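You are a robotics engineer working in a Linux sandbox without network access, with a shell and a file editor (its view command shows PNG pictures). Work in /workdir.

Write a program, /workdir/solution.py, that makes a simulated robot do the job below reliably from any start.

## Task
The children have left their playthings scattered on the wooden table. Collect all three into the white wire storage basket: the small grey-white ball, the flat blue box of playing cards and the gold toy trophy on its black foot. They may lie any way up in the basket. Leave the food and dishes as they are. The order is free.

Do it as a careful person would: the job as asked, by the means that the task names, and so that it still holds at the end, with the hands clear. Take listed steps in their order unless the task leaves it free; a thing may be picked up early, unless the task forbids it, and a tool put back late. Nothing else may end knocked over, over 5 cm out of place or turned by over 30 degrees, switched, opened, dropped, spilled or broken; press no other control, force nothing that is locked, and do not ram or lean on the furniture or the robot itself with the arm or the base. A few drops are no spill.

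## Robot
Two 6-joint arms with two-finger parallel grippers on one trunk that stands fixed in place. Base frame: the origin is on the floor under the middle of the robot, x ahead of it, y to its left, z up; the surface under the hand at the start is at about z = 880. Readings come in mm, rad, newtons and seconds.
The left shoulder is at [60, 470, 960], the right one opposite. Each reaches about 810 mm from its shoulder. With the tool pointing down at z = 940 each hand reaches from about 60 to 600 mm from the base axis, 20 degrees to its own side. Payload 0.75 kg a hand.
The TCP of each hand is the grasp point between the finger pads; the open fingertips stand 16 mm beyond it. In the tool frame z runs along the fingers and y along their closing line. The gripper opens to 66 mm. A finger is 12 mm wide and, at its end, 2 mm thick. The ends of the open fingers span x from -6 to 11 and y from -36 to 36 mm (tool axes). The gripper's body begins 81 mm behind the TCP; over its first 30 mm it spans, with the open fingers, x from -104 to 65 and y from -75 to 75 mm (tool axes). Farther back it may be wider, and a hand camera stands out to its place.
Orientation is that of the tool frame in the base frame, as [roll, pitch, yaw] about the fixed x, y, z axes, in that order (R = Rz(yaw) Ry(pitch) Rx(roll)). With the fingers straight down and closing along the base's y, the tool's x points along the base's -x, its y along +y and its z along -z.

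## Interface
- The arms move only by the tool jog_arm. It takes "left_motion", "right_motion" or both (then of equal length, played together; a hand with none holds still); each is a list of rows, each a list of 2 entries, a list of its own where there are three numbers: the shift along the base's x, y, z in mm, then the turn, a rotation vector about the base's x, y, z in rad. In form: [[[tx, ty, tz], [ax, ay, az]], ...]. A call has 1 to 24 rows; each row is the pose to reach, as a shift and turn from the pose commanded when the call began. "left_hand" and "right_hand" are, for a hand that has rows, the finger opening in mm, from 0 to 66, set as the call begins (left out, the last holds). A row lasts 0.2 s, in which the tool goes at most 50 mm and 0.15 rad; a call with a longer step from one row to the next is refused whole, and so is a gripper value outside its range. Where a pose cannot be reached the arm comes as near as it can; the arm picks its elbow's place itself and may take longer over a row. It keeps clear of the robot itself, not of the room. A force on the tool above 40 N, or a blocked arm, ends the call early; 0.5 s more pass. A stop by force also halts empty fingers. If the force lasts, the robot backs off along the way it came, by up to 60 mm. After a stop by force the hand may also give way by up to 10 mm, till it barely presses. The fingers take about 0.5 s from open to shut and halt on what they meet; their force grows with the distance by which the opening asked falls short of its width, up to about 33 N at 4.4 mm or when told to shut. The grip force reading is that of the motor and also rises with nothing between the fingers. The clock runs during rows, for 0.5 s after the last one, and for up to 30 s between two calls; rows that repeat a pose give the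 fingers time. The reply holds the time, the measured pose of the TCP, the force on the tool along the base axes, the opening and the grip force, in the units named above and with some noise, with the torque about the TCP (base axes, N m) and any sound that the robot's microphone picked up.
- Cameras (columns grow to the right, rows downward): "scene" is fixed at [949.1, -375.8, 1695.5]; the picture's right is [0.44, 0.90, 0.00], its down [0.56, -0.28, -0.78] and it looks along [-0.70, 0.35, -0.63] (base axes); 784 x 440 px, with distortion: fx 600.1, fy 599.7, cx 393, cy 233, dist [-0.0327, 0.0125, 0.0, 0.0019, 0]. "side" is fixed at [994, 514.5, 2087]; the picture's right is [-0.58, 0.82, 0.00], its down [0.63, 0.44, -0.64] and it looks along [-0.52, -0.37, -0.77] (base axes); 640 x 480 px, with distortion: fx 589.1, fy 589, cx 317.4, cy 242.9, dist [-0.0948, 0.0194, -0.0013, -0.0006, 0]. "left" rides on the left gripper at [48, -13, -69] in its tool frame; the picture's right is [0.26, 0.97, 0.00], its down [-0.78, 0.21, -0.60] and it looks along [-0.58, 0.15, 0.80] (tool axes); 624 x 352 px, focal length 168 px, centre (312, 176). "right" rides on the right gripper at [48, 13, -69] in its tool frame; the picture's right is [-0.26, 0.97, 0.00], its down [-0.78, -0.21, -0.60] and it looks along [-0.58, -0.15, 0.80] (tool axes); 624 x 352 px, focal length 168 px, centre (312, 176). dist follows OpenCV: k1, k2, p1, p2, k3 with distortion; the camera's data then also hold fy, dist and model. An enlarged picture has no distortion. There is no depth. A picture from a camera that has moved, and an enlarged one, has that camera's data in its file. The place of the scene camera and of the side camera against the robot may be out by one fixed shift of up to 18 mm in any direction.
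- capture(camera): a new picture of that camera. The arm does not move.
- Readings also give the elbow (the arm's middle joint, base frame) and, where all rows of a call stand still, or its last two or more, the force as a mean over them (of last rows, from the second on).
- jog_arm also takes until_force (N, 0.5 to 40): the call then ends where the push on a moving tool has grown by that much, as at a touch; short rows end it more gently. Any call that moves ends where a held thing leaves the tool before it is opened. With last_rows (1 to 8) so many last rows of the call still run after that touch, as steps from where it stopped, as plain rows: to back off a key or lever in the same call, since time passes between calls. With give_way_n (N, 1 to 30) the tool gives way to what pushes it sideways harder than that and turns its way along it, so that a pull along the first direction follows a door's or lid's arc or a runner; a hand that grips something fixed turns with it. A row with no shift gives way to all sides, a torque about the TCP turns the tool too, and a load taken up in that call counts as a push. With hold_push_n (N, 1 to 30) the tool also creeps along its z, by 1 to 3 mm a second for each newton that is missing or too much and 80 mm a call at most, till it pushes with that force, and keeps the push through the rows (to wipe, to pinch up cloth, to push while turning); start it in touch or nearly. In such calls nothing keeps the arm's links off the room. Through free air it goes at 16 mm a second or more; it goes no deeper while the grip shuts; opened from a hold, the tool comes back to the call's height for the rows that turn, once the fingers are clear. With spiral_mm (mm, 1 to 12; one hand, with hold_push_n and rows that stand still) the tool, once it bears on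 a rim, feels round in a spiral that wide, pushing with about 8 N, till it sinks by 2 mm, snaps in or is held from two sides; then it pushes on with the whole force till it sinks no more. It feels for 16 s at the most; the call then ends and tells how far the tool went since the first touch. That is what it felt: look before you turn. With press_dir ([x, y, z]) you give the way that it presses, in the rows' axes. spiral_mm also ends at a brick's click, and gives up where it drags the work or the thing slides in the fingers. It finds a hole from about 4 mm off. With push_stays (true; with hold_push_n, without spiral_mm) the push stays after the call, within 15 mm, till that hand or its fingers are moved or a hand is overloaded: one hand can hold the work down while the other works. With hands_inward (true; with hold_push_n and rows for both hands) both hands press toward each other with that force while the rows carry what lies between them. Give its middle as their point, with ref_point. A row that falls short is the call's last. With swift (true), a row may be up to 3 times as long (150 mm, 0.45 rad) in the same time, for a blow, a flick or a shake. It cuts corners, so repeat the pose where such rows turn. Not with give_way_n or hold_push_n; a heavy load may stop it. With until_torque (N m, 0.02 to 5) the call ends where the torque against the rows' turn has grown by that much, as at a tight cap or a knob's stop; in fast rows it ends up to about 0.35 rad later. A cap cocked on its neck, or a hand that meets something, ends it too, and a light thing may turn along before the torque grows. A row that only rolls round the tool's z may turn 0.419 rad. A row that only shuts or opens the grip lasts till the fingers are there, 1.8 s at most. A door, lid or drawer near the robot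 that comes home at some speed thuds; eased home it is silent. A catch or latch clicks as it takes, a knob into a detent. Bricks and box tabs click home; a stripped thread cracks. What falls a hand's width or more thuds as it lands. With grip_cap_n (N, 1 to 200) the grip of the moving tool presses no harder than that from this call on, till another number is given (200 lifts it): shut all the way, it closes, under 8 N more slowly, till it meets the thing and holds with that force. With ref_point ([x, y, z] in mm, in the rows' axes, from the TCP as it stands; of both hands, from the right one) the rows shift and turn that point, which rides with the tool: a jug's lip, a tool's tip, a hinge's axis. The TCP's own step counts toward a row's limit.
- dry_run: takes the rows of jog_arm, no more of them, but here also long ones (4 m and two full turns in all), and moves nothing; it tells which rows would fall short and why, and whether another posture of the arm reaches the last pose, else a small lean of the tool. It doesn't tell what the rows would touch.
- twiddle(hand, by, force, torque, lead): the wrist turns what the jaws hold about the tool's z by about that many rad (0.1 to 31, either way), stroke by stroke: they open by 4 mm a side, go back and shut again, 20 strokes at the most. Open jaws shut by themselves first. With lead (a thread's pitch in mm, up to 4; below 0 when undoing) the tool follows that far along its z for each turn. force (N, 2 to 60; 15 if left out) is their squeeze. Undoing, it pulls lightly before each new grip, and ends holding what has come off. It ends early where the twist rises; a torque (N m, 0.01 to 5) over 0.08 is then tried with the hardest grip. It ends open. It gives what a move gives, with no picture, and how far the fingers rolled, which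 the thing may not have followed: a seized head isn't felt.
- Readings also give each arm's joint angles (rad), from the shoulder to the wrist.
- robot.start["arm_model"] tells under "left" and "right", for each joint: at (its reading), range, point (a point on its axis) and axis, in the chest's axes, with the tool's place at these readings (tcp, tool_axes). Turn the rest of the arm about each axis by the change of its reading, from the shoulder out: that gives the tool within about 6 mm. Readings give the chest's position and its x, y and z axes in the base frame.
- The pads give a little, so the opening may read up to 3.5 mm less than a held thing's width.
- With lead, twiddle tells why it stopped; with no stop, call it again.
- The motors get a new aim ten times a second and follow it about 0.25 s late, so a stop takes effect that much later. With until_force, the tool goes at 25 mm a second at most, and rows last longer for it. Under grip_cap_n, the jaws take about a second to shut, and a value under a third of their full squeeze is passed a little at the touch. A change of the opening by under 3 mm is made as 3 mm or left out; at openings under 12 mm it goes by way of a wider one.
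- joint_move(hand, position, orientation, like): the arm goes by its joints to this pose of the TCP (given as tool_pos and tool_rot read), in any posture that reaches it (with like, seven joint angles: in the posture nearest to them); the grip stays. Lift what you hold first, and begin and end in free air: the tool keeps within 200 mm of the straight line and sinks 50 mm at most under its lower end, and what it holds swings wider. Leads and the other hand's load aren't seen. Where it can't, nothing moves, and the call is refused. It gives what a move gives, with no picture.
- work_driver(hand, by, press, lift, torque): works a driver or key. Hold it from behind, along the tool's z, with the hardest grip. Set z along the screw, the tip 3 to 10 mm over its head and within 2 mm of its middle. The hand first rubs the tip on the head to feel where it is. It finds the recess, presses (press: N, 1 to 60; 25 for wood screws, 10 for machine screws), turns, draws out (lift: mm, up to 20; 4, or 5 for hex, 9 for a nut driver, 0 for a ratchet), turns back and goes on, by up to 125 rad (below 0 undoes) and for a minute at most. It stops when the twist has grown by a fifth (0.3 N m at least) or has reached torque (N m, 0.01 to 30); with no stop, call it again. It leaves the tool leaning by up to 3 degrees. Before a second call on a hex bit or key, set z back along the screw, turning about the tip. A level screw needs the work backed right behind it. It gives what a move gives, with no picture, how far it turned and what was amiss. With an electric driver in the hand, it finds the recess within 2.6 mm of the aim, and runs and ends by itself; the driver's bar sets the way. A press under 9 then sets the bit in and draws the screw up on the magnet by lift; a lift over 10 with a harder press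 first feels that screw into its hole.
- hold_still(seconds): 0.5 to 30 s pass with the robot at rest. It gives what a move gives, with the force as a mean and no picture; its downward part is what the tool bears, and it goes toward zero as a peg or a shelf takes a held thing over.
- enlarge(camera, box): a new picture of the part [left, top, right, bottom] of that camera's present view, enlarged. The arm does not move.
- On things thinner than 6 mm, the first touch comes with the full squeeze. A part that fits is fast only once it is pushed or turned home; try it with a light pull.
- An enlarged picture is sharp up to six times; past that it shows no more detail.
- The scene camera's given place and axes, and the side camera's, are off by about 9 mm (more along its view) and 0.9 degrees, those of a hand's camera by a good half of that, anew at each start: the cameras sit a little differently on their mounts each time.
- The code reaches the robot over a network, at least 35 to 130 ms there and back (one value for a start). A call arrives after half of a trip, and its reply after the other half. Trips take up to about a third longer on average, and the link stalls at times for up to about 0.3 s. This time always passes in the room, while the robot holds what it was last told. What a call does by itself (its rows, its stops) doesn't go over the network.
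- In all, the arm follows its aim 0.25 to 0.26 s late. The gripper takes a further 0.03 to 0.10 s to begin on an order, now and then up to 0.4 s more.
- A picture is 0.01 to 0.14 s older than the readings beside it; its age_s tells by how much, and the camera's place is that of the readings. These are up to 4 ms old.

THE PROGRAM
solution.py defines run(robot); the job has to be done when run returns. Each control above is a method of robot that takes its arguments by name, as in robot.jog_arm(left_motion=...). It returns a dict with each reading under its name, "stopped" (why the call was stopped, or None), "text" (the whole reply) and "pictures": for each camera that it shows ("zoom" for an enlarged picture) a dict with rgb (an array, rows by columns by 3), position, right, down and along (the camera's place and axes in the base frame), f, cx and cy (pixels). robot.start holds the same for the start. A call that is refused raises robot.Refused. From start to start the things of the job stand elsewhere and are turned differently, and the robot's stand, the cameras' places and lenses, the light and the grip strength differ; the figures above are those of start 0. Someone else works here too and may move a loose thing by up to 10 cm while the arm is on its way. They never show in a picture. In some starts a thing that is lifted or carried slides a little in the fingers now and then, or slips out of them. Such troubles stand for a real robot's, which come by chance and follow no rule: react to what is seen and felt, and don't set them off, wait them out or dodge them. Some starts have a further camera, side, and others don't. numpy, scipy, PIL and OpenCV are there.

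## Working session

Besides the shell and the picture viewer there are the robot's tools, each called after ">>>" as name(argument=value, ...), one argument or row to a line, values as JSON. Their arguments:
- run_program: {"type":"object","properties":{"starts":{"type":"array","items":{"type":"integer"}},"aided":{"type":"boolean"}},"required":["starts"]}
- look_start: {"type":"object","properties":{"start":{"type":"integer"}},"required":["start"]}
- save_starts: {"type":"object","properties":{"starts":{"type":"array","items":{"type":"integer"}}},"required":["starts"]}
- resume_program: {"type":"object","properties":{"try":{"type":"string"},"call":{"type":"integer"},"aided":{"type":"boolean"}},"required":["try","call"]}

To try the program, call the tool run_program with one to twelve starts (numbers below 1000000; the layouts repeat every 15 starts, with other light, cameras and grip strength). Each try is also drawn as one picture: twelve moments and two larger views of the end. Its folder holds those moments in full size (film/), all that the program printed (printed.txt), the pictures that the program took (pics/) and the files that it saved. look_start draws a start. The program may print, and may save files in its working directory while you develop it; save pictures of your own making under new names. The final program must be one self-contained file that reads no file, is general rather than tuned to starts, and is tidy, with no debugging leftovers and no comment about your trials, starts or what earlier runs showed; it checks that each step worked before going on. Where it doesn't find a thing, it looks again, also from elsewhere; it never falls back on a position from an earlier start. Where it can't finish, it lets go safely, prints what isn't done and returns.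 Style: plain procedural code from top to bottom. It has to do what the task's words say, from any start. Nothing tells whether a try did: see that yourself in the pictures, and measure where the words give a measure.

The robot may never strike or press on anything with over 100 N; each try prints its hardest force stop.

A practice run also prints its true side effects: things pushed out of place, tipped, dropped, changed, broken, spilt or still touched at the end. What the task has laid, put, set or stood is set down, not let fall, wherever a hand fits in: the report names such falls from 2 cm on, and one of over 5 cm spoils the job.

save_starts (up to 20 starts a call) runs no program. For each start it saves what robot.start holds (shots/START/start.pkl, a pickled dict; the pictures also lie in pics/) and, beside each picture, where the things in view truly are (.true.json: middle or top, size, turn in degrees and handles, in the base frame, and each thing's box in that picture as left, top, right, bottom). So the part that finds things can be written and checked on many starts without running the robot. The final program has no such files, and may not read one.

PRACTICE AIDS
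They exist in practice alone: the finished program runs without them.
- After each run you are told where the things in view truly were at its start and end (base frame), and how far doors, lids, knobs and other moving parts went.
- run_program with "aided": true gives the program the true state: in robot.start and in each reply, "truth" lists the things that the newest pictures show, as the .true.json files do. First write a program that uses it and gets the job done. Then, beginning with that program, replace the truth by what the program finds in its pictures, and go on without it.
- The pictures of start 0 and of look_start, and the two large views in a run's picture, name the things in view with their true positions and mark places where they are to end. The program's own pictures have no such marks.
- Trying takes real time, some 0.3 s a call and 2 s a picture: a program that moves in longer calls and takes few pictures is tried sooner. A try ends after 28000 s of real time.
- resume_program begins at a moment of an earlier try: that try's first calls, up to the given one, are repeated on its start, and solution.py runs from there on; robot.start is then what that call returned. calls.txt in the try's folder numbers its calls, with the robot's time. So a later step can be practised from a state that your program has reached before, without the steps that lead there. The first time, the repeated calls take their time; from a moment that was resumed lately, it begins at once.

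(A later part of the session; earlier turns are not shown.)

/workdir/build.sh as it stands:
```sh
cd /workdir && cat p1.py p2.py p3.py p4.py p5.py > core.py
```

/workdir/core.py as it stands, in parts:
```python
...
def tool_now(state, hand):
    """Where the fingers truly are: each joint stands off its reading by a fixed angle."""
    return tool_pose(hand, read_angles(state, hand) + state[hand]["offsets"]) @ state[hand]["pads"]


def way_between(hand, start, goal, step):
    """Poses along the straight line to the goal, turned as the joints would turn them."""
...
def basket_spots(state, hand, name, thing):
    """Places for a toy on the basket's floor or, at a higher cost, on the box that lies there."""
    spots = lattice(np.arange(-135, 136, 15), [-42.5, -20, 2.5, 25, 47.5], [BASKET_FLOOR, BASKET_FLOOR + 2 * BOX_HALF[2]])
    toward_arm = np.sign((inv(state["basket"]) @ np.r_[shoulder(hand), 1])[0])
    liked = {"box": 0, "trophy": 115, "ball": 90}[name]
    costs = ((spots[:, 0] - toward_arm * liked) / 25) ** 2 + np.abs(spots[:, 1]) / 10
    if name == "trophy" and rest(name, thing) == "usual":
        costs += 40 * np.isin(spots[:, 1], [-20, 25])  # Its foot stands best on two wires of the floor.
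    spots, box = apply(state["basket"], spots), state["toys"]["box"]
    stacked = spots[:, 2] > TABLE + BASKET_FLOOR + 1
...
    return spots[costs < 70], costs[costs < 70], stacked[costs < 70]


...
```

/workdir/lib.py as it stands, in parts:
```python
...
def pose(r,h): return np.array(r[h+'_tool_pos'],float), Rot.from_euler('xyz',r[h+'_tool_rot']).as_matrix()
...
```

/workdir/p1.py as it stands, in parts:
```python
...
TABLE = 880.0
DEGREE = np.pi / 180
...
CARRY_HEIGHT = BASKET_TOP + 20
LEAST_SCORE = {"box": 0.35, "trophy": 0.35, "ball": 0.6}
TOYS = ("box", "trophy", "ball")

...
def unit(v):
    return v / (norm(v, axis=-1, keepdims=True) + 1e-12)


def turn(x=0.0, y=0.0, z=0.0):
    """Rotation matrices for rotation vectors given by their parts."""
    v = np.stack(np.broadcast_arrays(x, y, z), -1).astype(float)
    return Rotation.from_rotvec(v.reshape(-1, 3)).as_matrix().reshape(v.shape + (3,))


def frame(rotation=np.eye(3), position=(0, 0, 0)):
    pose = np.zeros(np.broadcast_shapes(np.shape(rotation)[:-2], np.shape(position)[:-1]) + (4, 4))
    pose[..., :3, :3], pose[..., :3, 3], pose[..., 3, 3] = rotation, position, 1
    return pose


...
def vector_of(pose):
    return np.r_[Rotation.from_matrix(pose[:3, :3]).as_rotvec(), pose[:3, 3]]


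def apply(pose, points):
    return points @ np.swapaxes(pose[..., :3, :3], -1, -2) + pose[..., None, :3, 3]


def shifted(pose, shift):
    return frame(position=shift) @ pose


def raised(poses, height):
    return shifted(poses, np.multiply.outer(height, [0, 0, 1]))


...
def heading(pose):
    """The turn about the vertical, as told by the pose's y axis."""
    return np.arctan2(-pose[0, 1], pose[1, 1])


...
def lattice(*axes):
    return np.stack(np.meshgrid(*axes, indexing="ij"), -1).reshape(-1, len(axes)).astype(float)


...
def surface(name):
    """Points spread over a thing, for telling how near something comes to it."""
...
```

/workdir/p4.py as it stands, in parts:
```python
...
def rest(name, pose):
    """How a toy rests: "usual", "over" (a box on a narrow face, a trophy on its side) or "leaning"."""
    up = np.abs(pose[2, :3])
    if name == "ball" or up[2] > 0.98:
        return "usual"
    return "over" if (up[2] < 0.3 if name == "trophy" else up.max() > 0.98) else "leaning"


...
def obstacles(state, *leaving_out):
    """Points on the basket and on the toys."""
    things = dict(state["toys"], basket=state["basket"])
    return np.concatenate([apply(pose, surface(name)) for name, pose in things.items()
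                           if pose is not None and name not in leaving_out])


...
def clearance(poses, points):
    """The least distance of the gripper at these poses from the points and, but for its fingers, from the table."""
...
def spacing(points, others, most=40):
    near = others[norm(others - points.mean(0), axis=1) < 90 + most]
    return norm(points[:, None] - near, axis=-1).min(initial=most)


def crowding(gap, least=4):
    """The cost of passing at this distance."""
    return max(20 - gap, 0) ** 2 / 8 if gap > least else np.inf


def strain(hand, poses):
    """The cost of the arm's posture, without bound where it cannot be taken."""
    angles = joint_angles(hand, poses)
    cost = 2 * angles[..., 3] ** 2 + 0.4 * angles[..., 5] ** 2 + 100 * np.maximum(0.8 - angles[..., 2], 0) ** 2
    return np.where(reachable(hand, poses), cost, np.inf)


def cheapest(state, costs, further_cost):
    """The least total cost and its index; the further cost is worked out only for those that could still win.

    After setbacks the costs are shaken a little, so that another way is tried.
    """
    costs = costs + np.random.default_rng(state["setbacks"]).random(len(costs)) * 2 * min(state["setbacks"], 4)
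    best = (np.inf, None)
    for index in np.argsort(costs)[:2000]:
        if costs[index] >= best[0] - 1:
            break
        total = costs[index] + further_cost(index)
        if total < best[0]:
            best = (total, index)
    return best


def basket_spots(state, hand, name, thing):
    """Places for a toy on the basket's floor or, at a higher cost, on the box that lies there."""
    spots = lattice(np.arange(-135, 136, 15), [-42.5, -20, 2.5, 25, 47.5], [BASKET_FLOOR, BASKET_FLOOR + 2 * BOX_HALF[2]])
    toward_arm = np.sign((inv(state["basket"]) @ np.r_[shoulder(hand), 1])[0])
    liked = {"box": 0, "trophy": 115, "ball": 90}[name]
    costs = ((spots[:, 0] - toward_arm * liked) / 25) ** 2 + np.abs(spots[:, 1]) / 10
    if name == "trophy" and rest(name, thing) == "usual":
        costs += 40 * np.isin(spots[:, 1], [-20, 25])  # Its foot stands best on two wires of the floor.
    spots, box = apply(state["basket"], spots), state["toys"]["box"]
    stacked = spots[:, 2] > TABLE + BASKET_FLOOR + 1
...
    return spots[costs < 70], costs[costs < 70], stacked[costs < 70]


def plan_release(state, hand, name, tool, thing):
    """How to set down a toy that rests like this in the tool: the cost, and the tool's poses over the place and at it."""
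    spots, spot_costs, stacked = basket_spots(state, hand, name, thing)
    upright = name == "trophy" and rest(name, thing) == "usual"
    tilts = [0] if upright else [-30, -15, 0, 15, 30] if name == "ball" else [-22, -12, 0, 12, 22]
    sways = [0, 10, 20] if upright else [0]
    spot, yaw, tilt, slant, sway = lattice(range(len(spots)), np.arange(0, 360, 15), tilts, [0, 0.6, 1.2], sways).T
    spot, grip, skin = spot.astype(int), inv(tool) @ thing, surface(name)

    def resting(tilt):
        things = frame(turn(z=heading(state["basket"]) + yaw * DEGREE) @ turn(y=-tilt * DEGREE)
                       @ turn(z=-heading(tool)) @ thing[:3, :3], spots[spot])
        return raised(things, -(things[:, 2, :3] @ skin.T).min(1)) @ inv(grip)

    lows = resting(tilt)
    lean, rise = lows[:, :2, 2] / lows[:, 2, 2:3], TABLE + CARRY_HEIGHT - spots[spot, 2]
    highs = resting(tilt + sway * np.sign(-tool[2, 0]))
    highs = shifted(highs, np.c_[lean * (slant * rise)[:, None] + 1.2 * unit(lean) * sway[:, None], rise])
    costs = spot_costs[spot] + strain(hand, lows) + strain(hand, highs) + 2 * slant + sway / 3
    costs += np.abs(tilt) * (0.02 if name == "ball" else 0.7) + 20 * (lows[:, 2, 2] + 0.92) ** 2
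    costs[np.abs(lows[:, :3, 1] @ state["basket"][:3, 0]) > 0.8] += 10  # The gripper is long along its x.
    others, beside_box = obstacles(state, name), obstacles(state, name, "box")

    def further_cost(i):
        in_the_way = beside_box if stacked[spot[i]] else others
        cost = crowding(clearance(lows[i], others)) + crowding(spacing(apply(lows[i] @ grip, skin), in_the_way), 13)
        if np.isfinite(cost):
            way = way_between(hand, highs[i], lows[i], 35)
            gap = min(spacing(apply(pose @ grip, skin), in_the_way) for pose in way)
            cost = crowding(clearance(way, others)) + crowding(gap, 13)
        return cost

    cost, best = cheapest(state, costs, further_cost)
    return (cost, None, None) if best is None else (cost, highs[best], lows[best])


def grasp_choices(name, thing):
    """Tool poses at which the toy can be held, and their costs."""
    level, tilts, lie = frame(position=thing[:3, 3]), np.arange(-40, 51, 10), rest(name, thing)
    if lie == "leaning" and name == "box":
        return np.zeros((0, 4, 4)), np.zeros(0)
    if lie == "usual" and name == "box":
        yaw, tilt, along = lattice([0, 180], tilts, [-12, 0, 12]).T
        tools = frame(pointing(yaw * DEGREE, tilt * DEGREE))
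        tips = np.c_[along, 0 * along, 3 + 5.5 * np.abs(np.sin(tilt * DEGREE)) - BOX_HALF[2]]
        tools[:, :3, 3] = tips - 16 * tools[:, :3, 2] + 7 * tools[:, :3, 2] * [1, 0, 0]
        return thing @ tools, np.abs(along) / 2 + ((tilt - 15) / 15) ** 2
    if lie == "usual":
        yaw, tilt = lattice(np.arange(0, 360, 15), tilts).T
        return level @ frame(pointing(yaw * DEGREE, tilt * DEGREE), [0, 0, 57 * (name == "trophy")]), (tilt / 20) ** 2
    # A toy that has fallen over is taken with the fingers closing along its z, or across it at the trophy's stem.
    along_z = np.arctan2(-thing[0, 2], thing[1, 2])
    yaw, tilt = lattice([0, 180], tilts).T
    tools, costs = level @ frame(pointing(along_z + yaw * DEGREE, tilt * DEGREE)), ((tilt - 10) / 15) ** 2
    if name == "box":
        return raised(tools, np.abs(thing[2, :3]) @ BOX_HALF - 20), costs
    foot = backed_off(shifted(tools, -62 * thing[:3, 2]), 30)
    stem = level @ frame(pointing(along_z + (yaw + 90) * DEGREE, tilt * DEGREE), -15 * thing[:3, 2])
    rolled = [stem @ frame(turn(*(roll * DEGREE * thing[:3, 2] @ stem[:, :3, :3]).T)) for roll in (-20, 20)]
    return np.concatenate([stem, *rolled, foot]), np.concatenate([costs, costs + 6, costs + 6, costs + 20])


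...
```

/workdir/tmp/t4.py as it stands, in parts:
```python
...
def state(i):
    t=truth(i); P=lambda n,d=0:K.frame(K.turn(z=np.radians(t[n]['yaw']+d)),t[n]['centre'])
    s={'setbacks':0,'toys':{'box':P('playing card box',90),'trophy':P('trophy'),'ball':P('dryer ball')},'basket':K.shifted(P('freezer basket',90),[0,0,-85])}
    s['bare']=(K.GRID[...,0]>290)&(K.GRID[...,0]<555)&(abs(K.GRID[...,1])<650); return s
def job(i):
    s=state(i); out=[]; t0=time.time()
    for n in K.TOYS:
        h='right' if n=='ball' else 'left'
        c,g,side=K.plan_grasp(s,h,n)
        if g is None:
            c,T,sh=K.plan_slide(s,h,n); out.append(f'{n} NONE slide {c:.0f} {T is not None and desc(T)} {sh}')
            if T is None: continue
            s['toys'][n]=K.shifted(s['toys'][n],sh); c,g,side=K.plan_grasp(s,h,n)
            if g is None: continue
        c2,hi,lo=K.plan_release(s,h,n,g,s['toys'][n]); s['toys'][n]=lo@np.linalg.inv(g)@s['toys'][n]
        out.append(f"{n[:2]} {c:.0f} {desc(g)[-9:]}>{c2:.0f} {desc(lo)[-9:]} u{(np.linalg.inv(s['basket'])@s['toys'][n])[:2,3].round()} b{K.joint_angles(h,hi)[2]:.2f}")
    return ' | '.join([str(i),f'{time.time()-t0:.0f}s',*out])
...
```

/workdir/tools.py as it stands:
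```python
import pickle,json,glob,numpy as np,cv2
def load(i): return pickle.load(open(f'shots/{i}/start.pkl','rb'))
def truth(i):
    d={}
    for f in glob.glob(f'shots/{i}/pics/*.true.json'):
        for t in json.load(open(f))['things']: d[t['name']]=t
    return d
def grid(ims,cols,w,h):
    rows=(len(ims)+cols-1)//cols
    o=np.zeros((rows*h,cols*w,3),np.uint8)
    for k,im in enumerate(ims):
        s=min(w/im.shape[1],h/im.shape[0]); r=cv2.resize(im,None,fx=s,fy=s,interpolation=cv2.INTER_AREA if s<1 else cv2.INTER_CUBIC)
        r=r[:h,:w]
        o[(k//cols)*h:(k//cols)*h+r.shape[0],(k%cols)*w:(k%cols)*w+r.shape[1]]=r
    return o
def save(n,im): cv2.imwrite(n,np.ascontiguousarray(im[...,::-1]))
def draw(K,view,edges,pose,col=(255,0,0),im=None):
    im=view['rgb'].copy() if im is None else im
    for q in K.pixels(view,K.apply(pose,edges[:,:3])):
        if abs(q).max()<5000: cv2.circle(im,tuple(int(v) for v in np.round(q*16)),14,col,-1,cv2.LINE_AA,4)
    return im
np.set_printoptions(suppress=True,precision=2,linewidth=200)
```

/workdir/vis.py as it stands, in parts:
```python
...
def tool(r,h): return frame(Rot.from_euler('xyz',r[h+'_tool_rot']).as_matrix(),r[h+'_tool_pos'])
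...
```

```bash
cd /workdir && python3 - <<'E'
def sub(f,a,b):
    s=open(f).read(); assert s.count(a)==1,(f,a,s.count(a)); open(f,'w').write(s.replace(a,b))
sub('p4.py','''    if name != "box" and box is not None and rest("box", box) == "usual":
        costs += stacked * np.where(norm(spots - box[:3, 3], axis=1) < 90, 25, np.inf)
    else:
        costs[stacked] = np.inf
''','''    on_box = name != "box" and box is not None and rest("box", box) == "usual" and norm(spots - box[:3, 3], axis=1) < 90
    costs[stacked] += np.where(stacked & on_box, 25, np.inf)[stacked]
''')
E
cat > sub.py <<'E'
def sub(f,a,b):
    s=open(f).read(); assert s.count(a)==1,(f,a,s.count(a)); open(f,'w').write(s.replace(a,b))
E
sh build.sh; OMP_NUM_THREADS=1 python3 tmp/t4.py
```

```text
0 | 21s | bo 3 y-96 t20)>1 y-84 t20) u[15.  2.] b0.82 | tr 10 135 t-20)>7 y96 t-20) u[120.   3.] b0.66 | ba 12  y30 t-0)>25  y66 t15) u[-75.   2.] b0.64
1 | 8s | box NONE slide 50 (366,210,912 y180 t-40) [ 31.82 -31.82   0.  ] | bo 42 y-29 t10)>33 y-60 t32) u[-30.  25.] b0.57 | tr 16 120 t-30)>24 y90 t-30) u[-120.    2.] b0.70 | ba 3 -90 t-10)>1 8 y60 t5) u[75.  2.] b0.82
2 | 27s | bo 6 -154 t20)>3 y-90 t20) u[-0.  2.] b0.76 | tr 3  y-0 t20)>5 y-45 t20) u[-90.   2.] b0.71 | ball NONE slide 6 (359,-267,959 y30 t-0) [-17.22 -41.57   0.  ]
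3 | 6s | bo 4 y-67 t20)>5 y-78 t20) u[-30.   2.] b0.73 | tr 9 y-15 t10)>18 y-78 t10) u[-135.    2.] b0.73 | ba 1  y-0 t-0)>1  y72 t-0) u[90.  3.] b0.75
4 | 5s | bo 2 y-18 t20)>3 y-81 t20) u[0. 2.] b0.80 | tr 5 y-15 t20)>7 y-36 t20) u[90.  2.] b0.68 | ba 2  y15 t-0)>5  y84 t-0) u[-90.   2.] b0.60
5 | 5s | bo 5 y-51 t30)>4 y-90 t30) u[-15.   2.] b0.68 | tr 6 y-30 t10)>12 y-60 t10) u[-105.    3.] b0.73 | ba 1  y15 t10)>2  y75 t10) u[75.  2.] b0.80
6 | 18s | bo 11 y-90 t30)>15 y-60 t30) u[-15.  25.] b0.61 | tr 17 120 t-20)>17 105 t-20) u[-105.    2.] b0.74 | ba 7  y15 t10)>14  y60 t10) u[75.  3.] b0.70
7 | 9s | bo 15 -152 t-0)>24 y-90 t22) u[-30.   2.] b0.61 | tr 13 180 t-20)>15 y90 t-20) u[-120.    2.] b0.64 | ba 1  y15 t10)>2  y75 t10) u[75.  2.] b0.80
8 | 16s | bo 36  y93 t20)>1 y-81 t20) u[15.  2.] b0.75 | tr 12 165 t-20)>9 114 t-20) u[105.   3.] b0.79 | ba 10 165 t-20)>11  y84 t10) u[-75.   2.] b0.64
9 | 17s | bo 1  y34 t10)>1 y-66 t10) u[-15.   2.] b0.76 | tr 8 150 t-20)>5 y99 t-20) u[-120.    3.] b0.82 | ba 17  y30 t20)>33 8 y9 t35) u[90. 48.] b0.85
10 | 6s | bo 4 y-77 t20)>6 y-91 t20) u[30.  2.] b0.71 | tr 16 120 t-30)>20 y89 t-30) u[120.   3.] b0.67 | ba 0  y-0 t-0)>1  y59 t-0) u[-90.   2.] b0.78
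11 | 15s | bo 2 y-16 t30)>3 y-90 t30) u[0. 3.] b0.86 | tr 4 y-15 t20)>6 y-45 t20) u[-90.   3.] b0.74 | ba 12  y30 t10)>24  y90 t10) u[ 90. -20.] b0.68
12 | 28s | bo 6 y-73 t30)>5 y-90 t30) u[15.  3.] b0.78 | tr 5 y-30 t20)>7 y-45 t20) u[-90.   3.] b0.69 | ball NONE slide 6 (436,-299,959 y30 t-0) [-45.   0.   0.]
13 | 29s | bo 2  y31 t20)>3 y-90 t20) u[0. 2.] b0.76 | tr 11 y-60 t30)>15 y-45 t30) u[-90.   2.] b0.76 | ball NONE slide 7 (436,-219,958 y45 t20) [-31.82 -31.82   0.  ]
14 | 17s | bo 5  y14 t10)>2 y-85 t10) u[-15.   2.] b0.78 | tr 9  y-0 t30)>14  y35 t30) u[-120.    2.] b0.67 | ba 8  y15 t10)>16  y65 t10) u[75.  2.] b0.51
```

```bash
cd /workdir && python3 - <<'E'
from sub import sub
sub('p1.py','TOYS = ("box", "trophy", "ball")','TOYS = ("box", "ball", "trophy")')
s=open('p4.py').read(); i=s.index('def plan_release'); j=s.index('def grasp_choices')
s=s[:i]+'''def plan_release(state, hand, name, tool, thing):
    """How to set down a toy that rests like this in the tool: the cost, and the tool's poses over the place and at it."""
    spots, spot_costs, stacked = basket_spots(state, hand, name, thing)
    upright = name == "trophy" and rest(name, thing) == "usual"
    tilts = [0] if upright else [-30, -15, 0, 15, 30] if name == "ball" else [-22, -12, 0, 12, 22]
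    spot, yaw, tilt = lattice(range(len(spots)), np.arange(0, 360, 15), tilts).T
    spot, grip, skin = spot.astype(int), inv(tool) @ thing, surface(name)

    def resting(tilt):
        things = frame(turn(z=heading(state["basket"]) + yaw * DEGREE) @ turn(y=-tilt * DEGREE)
                       @ turn(z=-heading(tool)) @ thing[:3, :3], spots[spot])
        return raised(things, -(things[:, 2, :3] @ skin.T).min(1)) @ inv(grip)

    # For reach, the way down may slant along the tool, and the tall trophy may be carried with some more tilt.
    lows, highs, high_costs = resting(tilt), [], []
    lean, rise = lows[:, :2, 2] / lows[:, 2, 2:3], TABLE + CARRY_HEIGHT - spots[spot, 2]
    for sway in (0, 10, 20) if upright else (0,):
        swayed = resting(tilt + sway * np.sign(-tool[2, 0]))
        for slant in (0, 0.6, 1.2):
            highs.append(shifted(swayed, np.c_[lean * slant * rise[:, None] + 1.2 * sway * unit(lean), rise]))
            high_costs.append(strain(hand, highs[-1]) + 2 * slant + sway / 3)
    highs, high_costs = np.stack(highs, 1), np.stack(high_costs, 1)
    costs = spot_costs[spot] + strain(hand, lows) + high_costs.min(1) + np.abs(tilt) * (0.02 if name == "ball" else 0.7)
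    costs += 20 * (lows[:, 2, 2] + 0.92) ** 2 + 10 * (lows[:, :3, 1] @ state["basket"][:3, 0]) ** 4
    others, beside_box, chosen = obstacles(state, name), obstacles(state, name, "box"), {}

    def tightness(i, poses):
        cost = crowding(clearance(poses, others))
        near = beside_box if stacked[spot[i]] else others
        return cost if np.isinf(cost) else cost + crowding(min(spacing(apply(pose @ grip, skin), near) for pose in poses), 13)

    def further_cost(i):
        if np.isinf(tightness(i, lows[i:i + 1])):
            return np.inf
        cost, chosen[i] = cheapest(state, high_costs[i], lambda k: tightness(i, way_between(hand, highs[i, k], lows[i], 35)))
        return cost - high_costs[i].min()

    cost, best = cheapest(state, costs, further_cost)
    return (cost, None, None) if best is None else (cost, highs[best, chosen[best]], lows[best])


'''+s[j:]
s=s.replace("np.argsort(costs)[:2000]","np.argsort(costs)[:4000]")
open('p4.py','w').write(s)
E
sh build.sh; OMP_NUM_THREADS=1 python3 tmp/t4.py; sed 's/for n in K.TOYS:/for n in ("box","trophy","ball"):/' tmp/t4.py > tmp/t4b.py; OMP_NUM_THREADS=1 python3 tmp/t4b.py | sed 's/|.*| ba/| ba/'
```

```text
0 | 6s | bo 3 y-96 t20)>1 y-84 t20) u[15.  2.] b0.82 | ba 13  y30 t-0)>26  y66 t15) u[-75.   2.] b0.64 | tr 10 135 t-20)>7 y96 t-20) u[120.   3.] b0.66
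1 | 2s | box NONE slide 50 (366,210,912 y180 t-40) [ 31.82 -31.82   0.  ] | bo 42 y-29 t10)>34 y-60 t32) u[-30.  25.] b0.57 | ba 3 -90 t-10)>1 8 y90 t5) u[90.  2.] b0.84 | tr 16 120 t-30)>24 y90 t-30) u[-120.    2.] b0.70
2 | 6s | bo 6 -154 t20)>3 y-90 t20) u[-0.  2.] b0.76 | ba 18  y30 t-0)>37  y90 t30) u[45.  2.] b0.72 | tr 4  y-0 t10)>8 y-60 t10) u[-105.    3.] b0.72
3 | 2s | bo 4 y-67 t20)>5 y-78 t20) u[-30.   2.] b0.73 | ba 1  y-0 t-0)>1  y87 t-0) u[90.  3.] b0.75 | tr 9 y-15 t10)>18 y-78 t10) u[-135.    2.] b0.73
4 | 2s | bo 2 y-18 t20)>3 y-81 t20) u[0. 2.] b0.80 | ba 2  y15 t-0)>5  y84 t-0) u[-90.   2.] b0.60 | tr 5 y-15 t20)>8 y-81 t20) u[90.  2.] b0.77
5 | 2s | bo 5 y-51 t30)>4 y-90 t30) u[-15.   2.] b0.68 | ba 1  y15 t10)>2  y75 t10) u[75.  2.] b0.80 | tr 6 y-30 t10)>12 y-60 t10) u[-105.    3.] b0.73
6 | 7s | bo 12 y-90 t30)>15 y-60 t30) u[-15.  25.] b0.61 | ba 7  y15 t10)>14  y60 t10) u[75.  3.] b0.70 | tr 17 120 t-20)>17 105 t-20) u[-105.    2.] b0.74
7 | 3s | bo 15 -152 t-0)>24 y-90 t22) u[-30.   2.] b0.61 | ba 1  y15 t10)>2  y75 t10) u[75.  2.] b0.80 | tr 13 180 t-20)>15 y90 t-20) u[-120.    2.] b0.64
8 | 6s | bo 36  y93 t20)>1 y-81 t20) u[15.  2.] b0.75 | ba 10 165 t-20)>11  y84 t10) u[-75.   2.] b0.64 | tr 12 165 t-20)>9 y99 t-20) u[120.   3.] b0.90
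9 | 6s | bo 1  y34 t10)>1 y-66 t10) u[-15.   2.] b0.76 | ba 17  y30 t20)>33 8 y9 t35) u[90. 48.] b0.85 | tr 8 150 t-20)>5 y99 t-20) u[-120.    3.] b0.82
10 | 1s | bo 4 y-77 t20)>6 y-91 t20) u[30.  2.] b0.71 | ba 0  y-0 t-0)>1  y74 t-0) u[-90.   2.] b0.78 | tr 16 120 t-30)>20 y89 t-30) u[120.   3.] b0.67
11 | 8s | bo 2 y-16 t30)>3 y-90 t30) u[0. 3.] b0.86 | ba 12  y30 t10)>24  y90 t10) u[ 90. -20.] b0.68 | tr 5 y-15 t20)>8 y-45 t20) u[-90.   3.] b0.74
12 | 8s | bo 6 y-73 t30)>5 y-90 t30) u[15.  3.] b0.78 | ba 19  y30 t-0)>37  y90 t30) u[45.  3.] b0.65 | tr 6 y-30 t20)>10 y-45 t20) u[-90.   3.] b0.69
13 | 8s | bo 2  y31 t20)>3 y-90 t20) u[0. 2.] b0.76 | ba 20  y30 t30)>36  y90 t30) u[45.  3.] b0.72 | tr 12 y-60 t30)>17 8 y0 t30) u[-90.   3.] b0.77
14 | 6s | bo 5  y14 t10)>2 y-85 t10) u[-15.   2.] b0.78 | ba 8  y15 t10)>16  y65 t10) u[75.  2.] b0.51 | tr 10 150 t-20)>9 y80 t-20) u[-120.    2.] b0.67
0 | ba 13  y30 t-0)>26  y66 t15) u[-75.   2.] b0.64
1 | ba 3 -90 t-10)>1 8 y90 t5) u[90.  2.] b0.84
2 | ba 18  y30 t-0)>37  y90 t30) u[45.  2.] b0.72
3 | ba 1  y-0 t-0)>1  y87 t-0) u[90.  3.] b0.75
4 | ba 2  y15 t-0)>5  y84 t-0) u[-90.   2.] b0.60
5 | ba 1  y15 t10)>2  y75 t10) u[75.  2.] b0.80
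6 | ba 7  y15 t10)>14  y60 t10) u[75.  3.] b0.70
7 | ba 1  y15 t10)>2  y75 t10) u[75.  2.] b0.80
8 | ba 10 165 t-20)>11  y84 t10) u[-75.   2.] b0.64
9 | ba 17  y30 t20)>33 8 y9 t35) u[90. 48.] b0.85
10 | ba 0  y-0 t-0)>1  y74 t-0) u[-90.   2.] b0.78
11 | ba 12  y30 t10)>24  y90 t10) u[ 90. -20.] b0.68
12 | ba 19  y30 t-0)>37  y90 t30) u[45.  3.] b0.65
13 | ba 20  y30 t30)>36  y90 t30) u[45.  3.] b0.72
14 | ba 8  y15 t10)>16  y65 t10) u[75.  2.] b0.51
```

```bash
cd /workdir && python3 - <<'E'
from sub import sub
sub('p1.py','TOYS = ("box", "ball", "trophy")','TOYS = ("ball", "box", "trophy")')
sub('p4.py','liked = {"box": 0, "trophy": 115, "ball": 90}[name]','liked = {"ball": 85, "box": 10, "trophy": 115}[name]')
E
sh build.sh; OMP_NUM_THREADS=1 python3 tmp/t4.py
cat > wrap.py <<'E'
"""dev wrapper: logs what core does"""
import sys,pickle,time,traceback; sys.path.insert(0,'/workdir')
import numpy as np, cv2
import core as K
from tools import draw,grid,save
np.set_printoptions(suppress=True,precision=1,linewidth=200)
NAMES={'ball':'dryer ball','box':'playing card box','trophy':'trophy','basket':'freezer basket'}
LOG=[];IMS=[];TR={};OUT=open('log.txt','w');S={}
def say(*a): print(*a,file=OUT,flush=True)
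def vec(T):
    v=K.vector_of(T); v[:3]/=K.DEGREE; return v
def desc(T): return 'None' if T is None else f"({T[0,3]:.0f},{T[1,3]:.0f},{T[2,3]:.0f} y{np.degrees(K.heading(T)):.0f} t{np.degrees(np.arcsin(-T[2,0])):.0f} u{T[2,2]:.2f})"
def tru(n):
    t=TR.get(NAMES[n]); return '' if not t else f"[true {[int(v) for v in t['centre']]} y{t.get('yaw')} t{t.get('tilt','')}]"
class Proxy:
    def __init__(s,r): s.r=r; s.start=r.start; s.Refused=r.Refused; s.n=0; s.note(r.start)
    def note(s,x):
        for t in x.get('truth') or []:
            o=TR.get(t['name']); TR[t['name']]=t
            if o and np.linalg.norm(np.subtract(o['centre'],t['centre']))>12 and NAMES.get(S.get('held'))!=t['name']: say('   MOVED',s.n,t['name'],o['centre'],t['centre'])
    def __getattr__(s,k):
        def f(**a):
            try: x=getattr(s.r,k)(**a)
            except s.Refused as e: say('   REFUSED',e); raise
            s.n+=1; s.note(x)
            if x.get('stopped'): say('   STOP',s.n,str(x['stopped'])[:150])
            return x
        return f
def wrap(name,after,before=None):
    f=getattr(K,name,None)
    if f is None: return
    def g(*a,**k):
        if before: before(*a,**k)
        t=time.time(); r=f(*a,**k); S['dt']=time.time()-t; after(r,*a,**k); return r
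    setattr(K,name,g)
def slim(v): return {k:x for k,x in v.items() if k!='classes'}
def a_align(r,view,name,edges,pose,pivot,spread):
    P,q,seen=r; d=vec(P@np.linalg.inv(pose)); d[3:]=P[:3,3]-pose[:3,3]
    if not(name=='basket' and 'dist' in view and (q<.5 or S.get('cal'))): say(f'  #{S["p"].n} fit {name} q{q:.2f} seen{seen:.2f} d{d} {desc(P)}',tru(name) if name in NAMES else '')
    if name not in('fingers','basket') or q<.5 and 'dist' not in view:
        im=draw(K,view,edges(K.apply(np.linalg.inv(P),view['pose'][None,:3,3])[0]),P); cv2.putText(im,f'{S["p"].n} {name} {q:.2f}',(5,25),0,.8,(0,255,0),2); IMS.append(im)
    if name!='basket' or not S.get('cal'): LOG.append(('fit',name,slim(view),pose,pivot,spread,r,dict(TR)))
def a_move(r,state,hand,goals,step=25,free=True,**k):
    e=(K.tool_now(state,hand)-goals[-1])[:3,3]; rp=state['reply']; F=np.array(rp[hand+"_wrist_force"])
    S['F']=max(S.get('F',0),np.linalg.norm(F))
    if step<25 or not r or np.linalg.norm(e)>8: say(f'  #{S["p"].n} {hand[0]} mv {desc(goals[-1])} e{e} F{F.round()} w{rp[hand+"_width"]}','' if r else 'STOPPED',tru(S['held']) if S.get('held') else '')
def a_search(r,views,name,*a,**k):
    say(f' search {name} {r[0]:.2f} {desc(r[1])}',tru(name))
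    if len(LOG)==0 or LOG[-1][0]!='search': LOG.append(('search',[slim(w) for w in views],dict(TR)))
def a_put(r,s,h,n): S['held']=None; say(f'PUT {n}',r,desc(s['toys'][n]),tru(n))
def a_cal(r,s): S['cal']=r; say('CAL',r,s['left']['offsets']/K.DEGREE,s['right']['offsets']/K.DEGREE,desc(s.get('basket')),tru('basket'))
def go(robot,fn=None):
    wrap('align',a_align); wrap('move',a_move); wrap('search_toy',a_search)
    wrap('set_fingers',lambda r,s,h,w,**k: say(f'  #{S["p"].n} {h[0]} fingers {w} -> {r} grip {s["reply"][h+"_grip_force"]}'))
    for p in('plan_grasp','plan_slide'): wrap(p,lambda r,s,h,n,p=p: say(f' {p} {h} {n} cost {r[0]:.0f} {desc(r[1])} {r[2]} {S["dt"]:.1f}s'))
    wrap('pick',lambda r,s,h,n,*a: say(f'PICK {n}',r)); wrap('put',a_put,lambda s,h,n:S.update(held=n))
    wrap('confirm',lambda r,s,n: say(f'CONFIRM {n}',r)); wrap('slide',lambda r,s,h,n,*a: say(f'SLIDE {n}',tru(n)))
    wrap('basket_changed',lambda r,*a: r and say('BASKET CHANGED')); wrap('follow_basket',lambda r,s,v: r and say('BASKET MOVED',desc(s['basket']),tru('basket')))
    wrap('calibrate',a_cal,lambda s:S.update(cal=False)); wrap('survey',lambda r,s,t:None,lambda s,t:say('SURVEY',t))
    S['p']=Proxy(robot)
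    try: (fn or K.run)(S['p'])
    except Exception: say(traceback.format_exc()); raise
    finally:
        say('END maxF',round(S.get('F',0)))
        pickle.dump(LOG,open('log.pkl','wb'))
        if IMS: save('fits.png',grid(IMS[:24],4,468,264))
E
cat > solution.py <<'E'
import sys; sys.path.insert(0,'/workdir')
import wrap
def run(robot): wrap.go(robot)
E
cat > rep.sh <<'E'
# short digest of runs: sh rep.sh 013
for d in /workdir/runs/$1*; do echo "$(basename $d): $(grep -E 'PICK|PUT|CAL|SLIDE|STOP |MOVED|CHANGED|REFUSED|Error|None$|END|SURVEY True' $d/log.txt | sed -E 's/^(CAL|PUT \w+) (True|False).*/\1 \2/; s/ True//; s/^ +//; s/; the commanded.*//; s/\.0//g' | tr '\n' ';') $(cat $d/printed.txt | tail -1)"; done
E
```

```text
0 | 4s | ba 4  y30 t10)>8  y96 t25) u[-45.   2.] b0.66 | bo 5 y-96 t10)>5 y-84 t10) u[45.  2.] b0.74 | tr 15 y-15 t20)>27 y-69 t20) u[120.   3.] b0.73
1 | 3s | ba 3 -90 t-10)>1 8 y75 t5) u[75.  2.] b0.80 | box NONE slide 50 (366,210,912 y180 t-40) [ 31.82 -31.82   0.  ] | bo 41 y-29 t10)>33 y-60 t32) u[-30.  25.] b0.57 | tr 16 120 t-30)>24 y90 t-30) u[-120.    2.] b0.70
2 | 5s | ba 5  y30 t-0)>10  y90 t30) u[30.  2.] b0.68 | bo 8 -154 t20)>7 y-90 t20) u[-60.   2.] b0.85 | tr 15  y-0 t20)>28 y-60 t20) u[-105.    3.] b0.71
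3 | 2s | ba 1  y-0 t-0)>1  y87 t-0) u[90.  3.] b0.75 | bo 3 y-67 t20)>4 y-78 t20) u[-30.   2.] b0.73 | tr 9 y-15 t10)>18 y-78 t10) u[-135.    2.] b0.73
4 | 2s | ba 1  y15 t10)>2  y99 t10) u[-75.   2.] b0.71 | bo 2 y-18 t20)>3 y-81 t20) u[30.  2.] b0.73 | tr 10 120 t-20)>12 y99 t-20) u[120.   2.] b0.72
5 | 2s | ba 1  y15 t10)>2  y75 t10) u[75.  2.] b0.80 | bo 5 y-51 t30)>4 y-90 t30) u[-15.   2.] b0.68 | tr 6 y-30 t10)>12 y-60 t10) u[-105.    3.] b0.73
6 | 6s | ba 3  y15 t10)>6  y90 t25) u[45.  3.] b0.74 | bo 17 y-90 t20)>30 y-45 t20) u[-60.  25.] b0.71 | tr 19 y-45 t30)>33 y-60 t30) u[-75.   3.] b0.77
7 | 3s | ba 1  y15 t10)>2  y75 t10) u[75.  2.] b0.80 | bo 15 -152 t-0)>23 y-90 t22) u[-30.   2.] b0.61 | tr 13 180 t-20)>15 y90 t-20) u[-120.    2.] b0.64
8 | 3s | ba 4  y30 t20)>6  y99 t20) u[-60.   2.] b0.67 | bo 37  y93 t20)>3 y-81 t20) u[30.  2.] b1.04 | tr 12 165 t-20)>10 y99 t-20) u[120.   3.] b0.90
9 | 5s | ba 7  y30 t20)>12  y84 t20) u[60.  2.] b0.56 | bo 2  y34 t10)>3 y-66 t10) u[-45.   2.] b0.93 | tr 14  y-0 t20)>26 y-66 t20) u[-120.    2.] b0.87
10 | 2s | ba 0  y-0 t-0)>1  y74 t-0) u[-90.   2.] b0.78 | bo 4 y-77 t20)>5 y-91 t20) u[30.  2.] b0.71 | tr 16 120 t-30)>20 y89 t-30) u[120.   3.] b0.67
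11 | 3s | ba 3 y30 t-10)>5  y90 t20) u[60.  2.] b0.73 | bo 4 y-16 t30)>7 y-90 t30) u[-30.   3.] b0.69 | tr 12 150 t-20)>12 y90 t-20) u[-120.    2.] b0.81
12 | 8s | ba 6  y30 t-0)>12  y90 t30) u[30.  3.] b0.61 | bo 18 y-73 t20)>28 y-45 t20) u[-60.  25.] b0.77 | tr 17 y-30 t20)>33 y-60 t20) u[-105.    2.] b0.66
13 | 5s | ba 7  y30 t30)>9  y90 t30) u[30.  3.] b0.68 | bo 4  y31 t10)>7 y-75 t10) u[-60.   2.] b0.80 | tr 18 y-60 t30)>30 y-60 t30) u[-90.   2.] b0.73
14 | 3s | ba 3  y15 t10)>5  y80 t25) u[45.  2.] b0.80 | bo 5  y14 t-0)>7 y-85 t-0) u[-60.   2.] b0.64 | tr 15  y-0 t20)>28 y-70 t20) u[-105.    2.] b0.79
```

>>> run_program(
  starts=[0,1,2,13],
  aided=true,
)

```text
start 0: the program ran to its end; ended at 419 s after 260 calls; force stops 0; side effects: none; picture: runs/013_start0/film.png
truly, at the start (base frame, mm): dryer ball middle [342.0, -303.0, 911.0], turned 163.0 degrees; freezer basket middle [378.0, 46.0, 965.0], turned 6.0 degrees; playing card box middle [376.0, 403.0, 890.0], turned -6.0 degrees; trophy middle [481.0, 332.0, 955.0], turned -136.0 degrees; coffee cup middle [600.0, 390.0, 928.0], turned 90.0 degrees; kitchen scale tare button middle [604.0, -525.0, 899.0], slid to -0.0 (shut 0.0, open 2.0); table spoon middle [640.0, 480.0, 882.0], turned 95.0 degrees; red mug middle [598.0, 263.0, 926.0], turned -90.0 degrees
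truly, at the end (base frame, mm): dryer ball middle [378.0, 13.0, 917.0], turned -129.0 degrees; freezer basket middle [378.0, 46.0, 965.0], turned 6.0 degrees; playing card box middle [368.0, 104.0, 896.0], turned 6.0 degrees; trophy middle [363.0, 181.0, 976.0], turned 160.0 degrees; coffee cup middle [600.0, 390.0, 928.0], turned 90.0 degrees; red mug middle [598.0, 263.0, 926.0], turned -90.0 degrees; kitchen scale tare button middle [604.0, -525.0, 899.0], slid to -0.0 (shut 0.0, open 2.0); mixing bowl middle [630.0, -250.0, 918.0], turned 90.0 degrees
truly, parts that move: kitchen scale tare button slides from 0 (shut) to 2 (open) mm: -0 at the start, -0 to -0 on the way, -0 at the end; spray bottle trigger turns from 0 (shut) to 20 (open) degrees: -0 at the start, -0 to -0 on the way, -0 at the end
Not done: not seen in the basket: trophy

start 1: the program ran to its end; ended at 268 s after 168 calls; force stops 0; side effects: none; picture: runs/013_start1/film.png
truly, at the start (base frame, mm): dryer ball middle [443.0, -366.0, 911.0], turned 83.0 degrees; freezer basket middle [405.0, -100.0, 965.0], turned -180.0 degrees; playing card box middle [376.0, 210.0, 890.0], turned 61.0 degrees; trophy middle [382.0, 306.0, 955.0], turned -84.0 degrees; mixing bowl middle [630.0, -400.0, 918.0], turned 90.0 degrees; used plate middle [640.0, 460.0, 891.0], turned 90.0 degrees; table sponge middle [600.0, 650.0, 896.0]; table spoon middle [640.0, 330.0, 882.0], turned 95.0 degrees; coffee cup middle [600.0, 240.0, 928.0], turned 90.0 degrees
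truly, at the end (base frame, mm): dryer ball middle [405.0, -184.0, 918.0], turned -163.0 degrees; freezer basket middle [405.0, -100.0, 965.0], turned 180.0 degrees; playing card box middle [433.0, -84.0, 896.0], turned 31.0 degrees; trophy middle [416.0, 3.0, 961.0], turned 147.0 degrees; coffee cup middle [600.0, 240.0, 928.0], turned 90.0 degrees; mixing bowl middle [630.0, -400.0, 918.0], turned 90.0 degrees; milk jug middle [601.0, -223.0, 945.0], turned -90.0 degrees; table spoon middle [640.0, 330.0, 882.0], turned 95.0 degrees
All three toys are in the basket.

start 2: the program ran to its end; ended at 213 s after 140 calls; force stops 0; side effects: none; picture: runs/013_start2/film.png
truly, at the start (base frame, mm): dryer ball middle [358.0, -269.0, 911.0], turned 68.0 degrees; freezer basket middle [405.0, 50.0, 965.0], turned -180.0 degrees; playing card box middle [362.0, 332.0, 890.0], turned -64.0 degrees; trophy middle [428.0, 481.0, 955.0], turned 152.0 degrees; kitchen scale tare button middle [604.0, -525.0, 899.0], slid to -0.0 (shut 0.0, open 2.0)
truly, at the end (base frame, mm): dryer ball middle [405.0, 14.0, 918.0], turned 134.0 degrees; freezer basket middle [405.0, 50.0, 965.0], turned -180.0 degrees; playing card box middle [408.0, 111.0, 918.0], turned -148.0 degrees; trophy middle [454.0, 139.0, 961.0], turned 122.0 degrees; coffee cup middle [600.0, 390.0, 928.0], turned 90.0 degrees; red mug middle [598.0, 263.0, 926.0], turned -90.0 degrees; kitchen scale tare button middle [604.0, -525.0, 899.0], slid to -0.0 (shut 0.0, open 2.0)
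truly, parts that move: kitchen scale tare button slides from 0 (shut) to 2 (open) mm: -0 at the start, -0 to -0 on the way, -0 at the end
All three toys are in the basket.

start 13: the program ran to its end; ended at 281 s after 183 calls; force stops 0; side effects: none; picture: runs/013_start13/film.png
truly, at the start (base frame, mm): dryer ball middle [438.0, -217.0, 911.0], turned 42.0 degrees; freezer basket middle [405.0, 50.0, 965.0], turned -180.0 degrees; playing card box middle [367.0, 473.0, 890.0], turned 121.0 degrees; trophy middle [495.0, 314.0, 955.0], turned -172.0 degrees; coffee cup middle [600.0, 390.0, 928.0], turned 90.0 degrees; table spoon middle [640.0, 480.0, 882.0], turned 95.0 degrees; red mug middle [598.0, 263.0, 926.0], turned -90.0 degrees
truly, at the end (base frame, mm): dryer ball middle [406.0, 19.0, 917.0], turned 104.0 degrees; freezer basket middle [406.0, 50.0, 965.0], turned 180.0 degrees; playing card box middle [398.0, 96.0, 896.0], turned 10.0 degrees; trophy middle [432.0, 126.0, 916.0], turned -138.0 degrees; coffee cup middle [600.0, 390.0, 928.0], turned 90.0 degrees; red mug middle [598.0, 263.0, 926.0], turned -90.0 degrees; table spoon middle [640.0, 480.0, 882.0], turned 95.0 degrees
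truly, parts that move: kitchen scale tare button slides from 0 (shut) to 2 (open) mm: -0 at the start, -0 to -0 on the way, -0 at the end; spray bottle trigger turns from 0 (shut) to 20 (open) degrees: -0 at the start, -0 to -0 on the way, -0 at the end
All three toys are in the basket.
```

```bash
cd /workdir; sh rep.sh 013; sed -n '/PUT box/,$p' runs/013_start0/log.txt | cut -c1-170 | head -60
```

```text
013_start0: CAL;PICK ball;PUT ball;MOVED 65 playing card box [376, 403, 890] [403, 490, 890];PICK box False;PICK box;PUT box;PICK trophy;PUT trophy;CONFIRM trophy None;SURVEY;CONFIRM trophy None;SURVEY;CONFIRM trophy None;SURVEY;CONFIRM trophy None;SURVEY;CONFIRM trophy None;SURVEY;END maxF 32; Not done: not seen in the basket: trophy
013_start1: CAL;PICK ball;PUT ball;MOVED 64 playing card box [376, 210, 890] [433, 194, 890];SLIDE box [true [441, 192, 890] y58 t0];PICK box;STOP 85 stopped in row 6 (left hand): the held thing left the tool;PUT box False;PICK box;PUT box;PICK trophy;PUT trophy;END maxF 33; All three toys are in the basket.
013_start13: CAL;PICK ball;PUT ball;PICK box;PUT box;PICK trophy;MOVED 122 playing card box [406, 109, 896] [398, 96, 896];PUT trophy;CONFIRM box None;SURVEY;END maxF 27; All three toys are in the basket.
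013_start2: CAL;PICK ball;PUT ball;MOVED 72 playing card box [362, 332, 890] [374, 307, 912];MOVED 74 playing card box [374, 308, 912] [365, 325, 913];PICK box;PUT box;PICK trophy;PUT trophy;END maxF 33; All three toys are in the basket.
PUT box True (370,104,894 y96 t-0 u1.00) [true [368, 105, 896] y6.0 t0]
SURVEY False
 search ball 2.49 (372,12,911 y-0 t-0 u1.00) [true [378, 13, 917] y-129.0 t0]
 search box 2.49 (364,100,890 y96 t-0 u1.00) [true [368, 105, 896] y6.0 t0]
 search trophy 2.18 (484,328,955 y-0 t-0 u1.00) [true [481, 332, 955] y-136.0 t0]
  #110 fit trophy q0.97 seen1.00 d[-0.4 -0.6 -0.   0.2  2.3  1.8] (484,330,957 y-0 t-1 u1.00) [true [481, 332, 955] y-136.0 t0]
CONFIRM trophy left
 plan_grasp left trophy cost 15 (484,330,1014 y-15 t20 u-0.94) 1 1.4s
  #112 fit trophy q0.92 seen1.00 d[ 0.1 -0.1  0.  -0.5  0.4 -0.3] (484,331,956 y-0 t-1 u1.00) [true [481, 332, 955] y-136.0 t0]
  #113 l mv (475,333,1070 y-15 t20 u-0.94) e[-0.5  0.8 -0.3] F[16. -5.  6.] w65.9  
  #114 fit trophy q0.95 seen1.00 d[ 0.1 -0.1  0.   0.9 -0.1 -0.8] (485,331,956 y-0 t-1 u1.00) [true [481, 332, 955] y-136.0 t0]
  #116 l mv (484,330,1013 y-15 t20 u-0.94) e[-0.4 -0.7 -1.7] F[ 2. -2.  6.] w65.9  
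  #117 l fingers 0 -> 56.3 grip 33.5
PICK trophy True
  #118 l mv (484,330,1036 y-15 t20 u-0.94) e[-0.6  0.9 -5.6] F[  2.  -0. -12.] w56.3  [true [480, 333, 975] y-136.0 t1]
  #119 l mv (484,330,1201 y-15 t20 u-0.94) e[ 3.5 -1.5 -4.9] F[-20.   6. -22.] w55.6  [true [485, 330, 1144] y-132.0 t3]
  #120 l mv (365,165,1200 y-69 t20 u-0.94) e[0.6 1.7 0.8] F[ -7.   8. -11.] w55.6  [true [363, 167, 1149] y174.0 t3]
 search ball 2.17 (376,24,911 y-0 t-0 u1.00) [true [378, 13, 917] y-129.0 t0]
 search box 2.30 (364,104,890 y96 t-0 u1.00) [true [368, 105, 896] y6.0 t0]
  #125 l mv (365,165,1073 y-69 t20 u-0.94) e[ 0.7  0.5 -2.8] F[ 15. -11.   4.] w55.6  [true [363, 165, 1019] y173.0 t3]
 search ball 2.01 (368,16,911 y-0 t-0 u1.00) [true [378, 13, 917] y-129.0 t0]
 search box 2.07 (360,108,890 y96 t-0 u1.00) [true [368, 105, 896] y6.0 t0]
  #130 l mv (365,165,1059 y-69 t20 u-0.94) e[-0.1 -0.1 -0.2] F[ 14. -12.   4.] w55.4  [true [362, 167, 1009] y174.0 t5]
  #131 l mv (365,165,1048 y-69 t20 u-0.94) e[-0.6 -0.1 -0.9] F[ 14. -11.   2.] w55.4  [true [361, 167, 997] y174.0 t5]
  #132 l mv (365,165,1037 y-69 t20 u-0.94) e[-0.3  0.3  0.9] F[ 14. -11.   3.] w55.4  [true [362, 167, 988] y174.0 t5]
  #133 l fingers 66 -> 65.9 grip 0.0
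  #134 l mv (364,165,1062 y-69 t20 u-0.94) e[-2.3 -0.9  3.2] F[ 0. -1. -8.] w65.9  [true [363, 177, 976] y161.0 t15]
  #135 l mv (365,165,1110 y-69 t20 u-0.94) e[-2.1 -1.   2.2] F[-12.   8. -10.] w65.9  [true [363, 178, 976] y160.0 t14]
  #136 fit trophy q0.40 seen0.85 d[ -1.    1.7  -0.   -6.5   0.3 -10.4] (358,165,974 y-54 t-1 u1.00) [true [363, 178, 976] y160.0 t14]
  #137 l mv (365,165,1200 y-69 t20 u-0.94) e[ 1.8  0.2 -0.3] F[-14.  10. -18.] w65.9  [true [363, 180, 976] y160.0 t13]
PUT trophy True (364,164,985 y-54 t-1 u1.00) [true [363, 180, 976] y160.0 t13]
SURVEY False
 search ball 2.37 (368,16,911 y-0 t-0 u1.00) [true [378, 13, 917] y-129.0 t0]
 search box 2.00 (364,96,890 y96 t-0 u1.00) [true [368, 104, 896] y6.0 t0]
 search trophy 0.91 (368,176,955 y-0 t-0 u1.00) [true [363, 181, 976] y160.0 t12]
  #144 fit trophy q0.52 seen1.00 d[-0.1  0.  -0.  -2.3 20.6  0.8] (366,197,962 y0 t0 u1.00) [true [363, 181, 976] y160.0 t12]
  #145 fit trophy q0.45 seen1.00 d[  9.7 -12.4  -0.  -16.  -22.4  10.8] (352,154,972 y1 t-12 u0.96) [true [363, 181, 976] y160.0 t12]
CONFIRM trophy None
SURVEY True
 search ball 3.98 (392,12,911 y-0 t-0 u1.00) [true [378, 13, 917] y-129.0 t0]
 search box 3.73 (368,108,890 y96 t-0 u1.00) [true [368, 104, 896] y6.0 t0]
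 search trophy 1.22 (580,-352,910 y105 t90 u0.00) [true [363, 181, 976] y160.0 t12]
  #166 fit trophy q0.35 seen1.00 d[-0.1 -0.   9.2 -5.9 -1.5  2.1] (574,-353,912 y114 t90 u-0.00) [true [363, 181, 976] y160.0 t12]
  #167 fit trophy q0.45 seen1.00 d[-22.7  -6.7  -2.9   3.5   1.9 -18.1] (583,-350,892 y102 t66 u-0.40) [true [363, 181, 976] y160.0 t12]
CONFIRM trophy None
SURVEY True
 search ball 4.21 (372,12,911 y-0 t-0 u1.00) [true [378, 13, 917] y-129.0 t0]
 search box 3.59 (368,96,890 y96 t-0 u1.00) [true [368, 104, 896] y6.0 t0]
 search trophy 0.77 (332,200,910 y120 t90 u0.00) [true [363, 181, 976] y160.0 t12]
  #188 fit trophy q0.50 seen0.95 d[  0.    0.   -0.4  -4.4 -39.6   0.7] (328,160,917 y120 t90 u0.00) [true [363, 181, 976] y160.0 t12]
  #189 fit trophy q0.43 seen1.00 d[  0.7   0.3   3.8  -7.3 -38.9  11.2] (325,161,928 y124 t89 u0.01) [true [363, 181, 976] y160.0 t12]
CONFIRM trophy None
SURVEY True
 search ball 4.13 (376,16,911 y-0 t-0 u1.00) [true [378, 13, 917] y-129.0 t0]
 search box 3.68 (368,96,890 y96 t-0 u1.00) [true [368, 104, 896] y6.0 t0]
 search trophy 0.80 (408,104,910 y-45 t90 u0.00) [true [363, 181, 976] y160.0 t12]
  #210 fit trophy q0.54 seen1.00 d[-0.4 -0.4 -0.5 13.2 19.2  3.2] (421,123,920 y-46 t89 u0.01) [true [363, 181, 976] y160.0 t12]
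  #211 fit trophy q0.49 seen1.00 d[ -3.5  -3.7  -2.2  23.3  16.7 -10.2] (431,121,906 y-47 t85 u0.09) [true [363, 181, 976] y160.0 t12]
CONFIRM trophy None
SURVEY True
```

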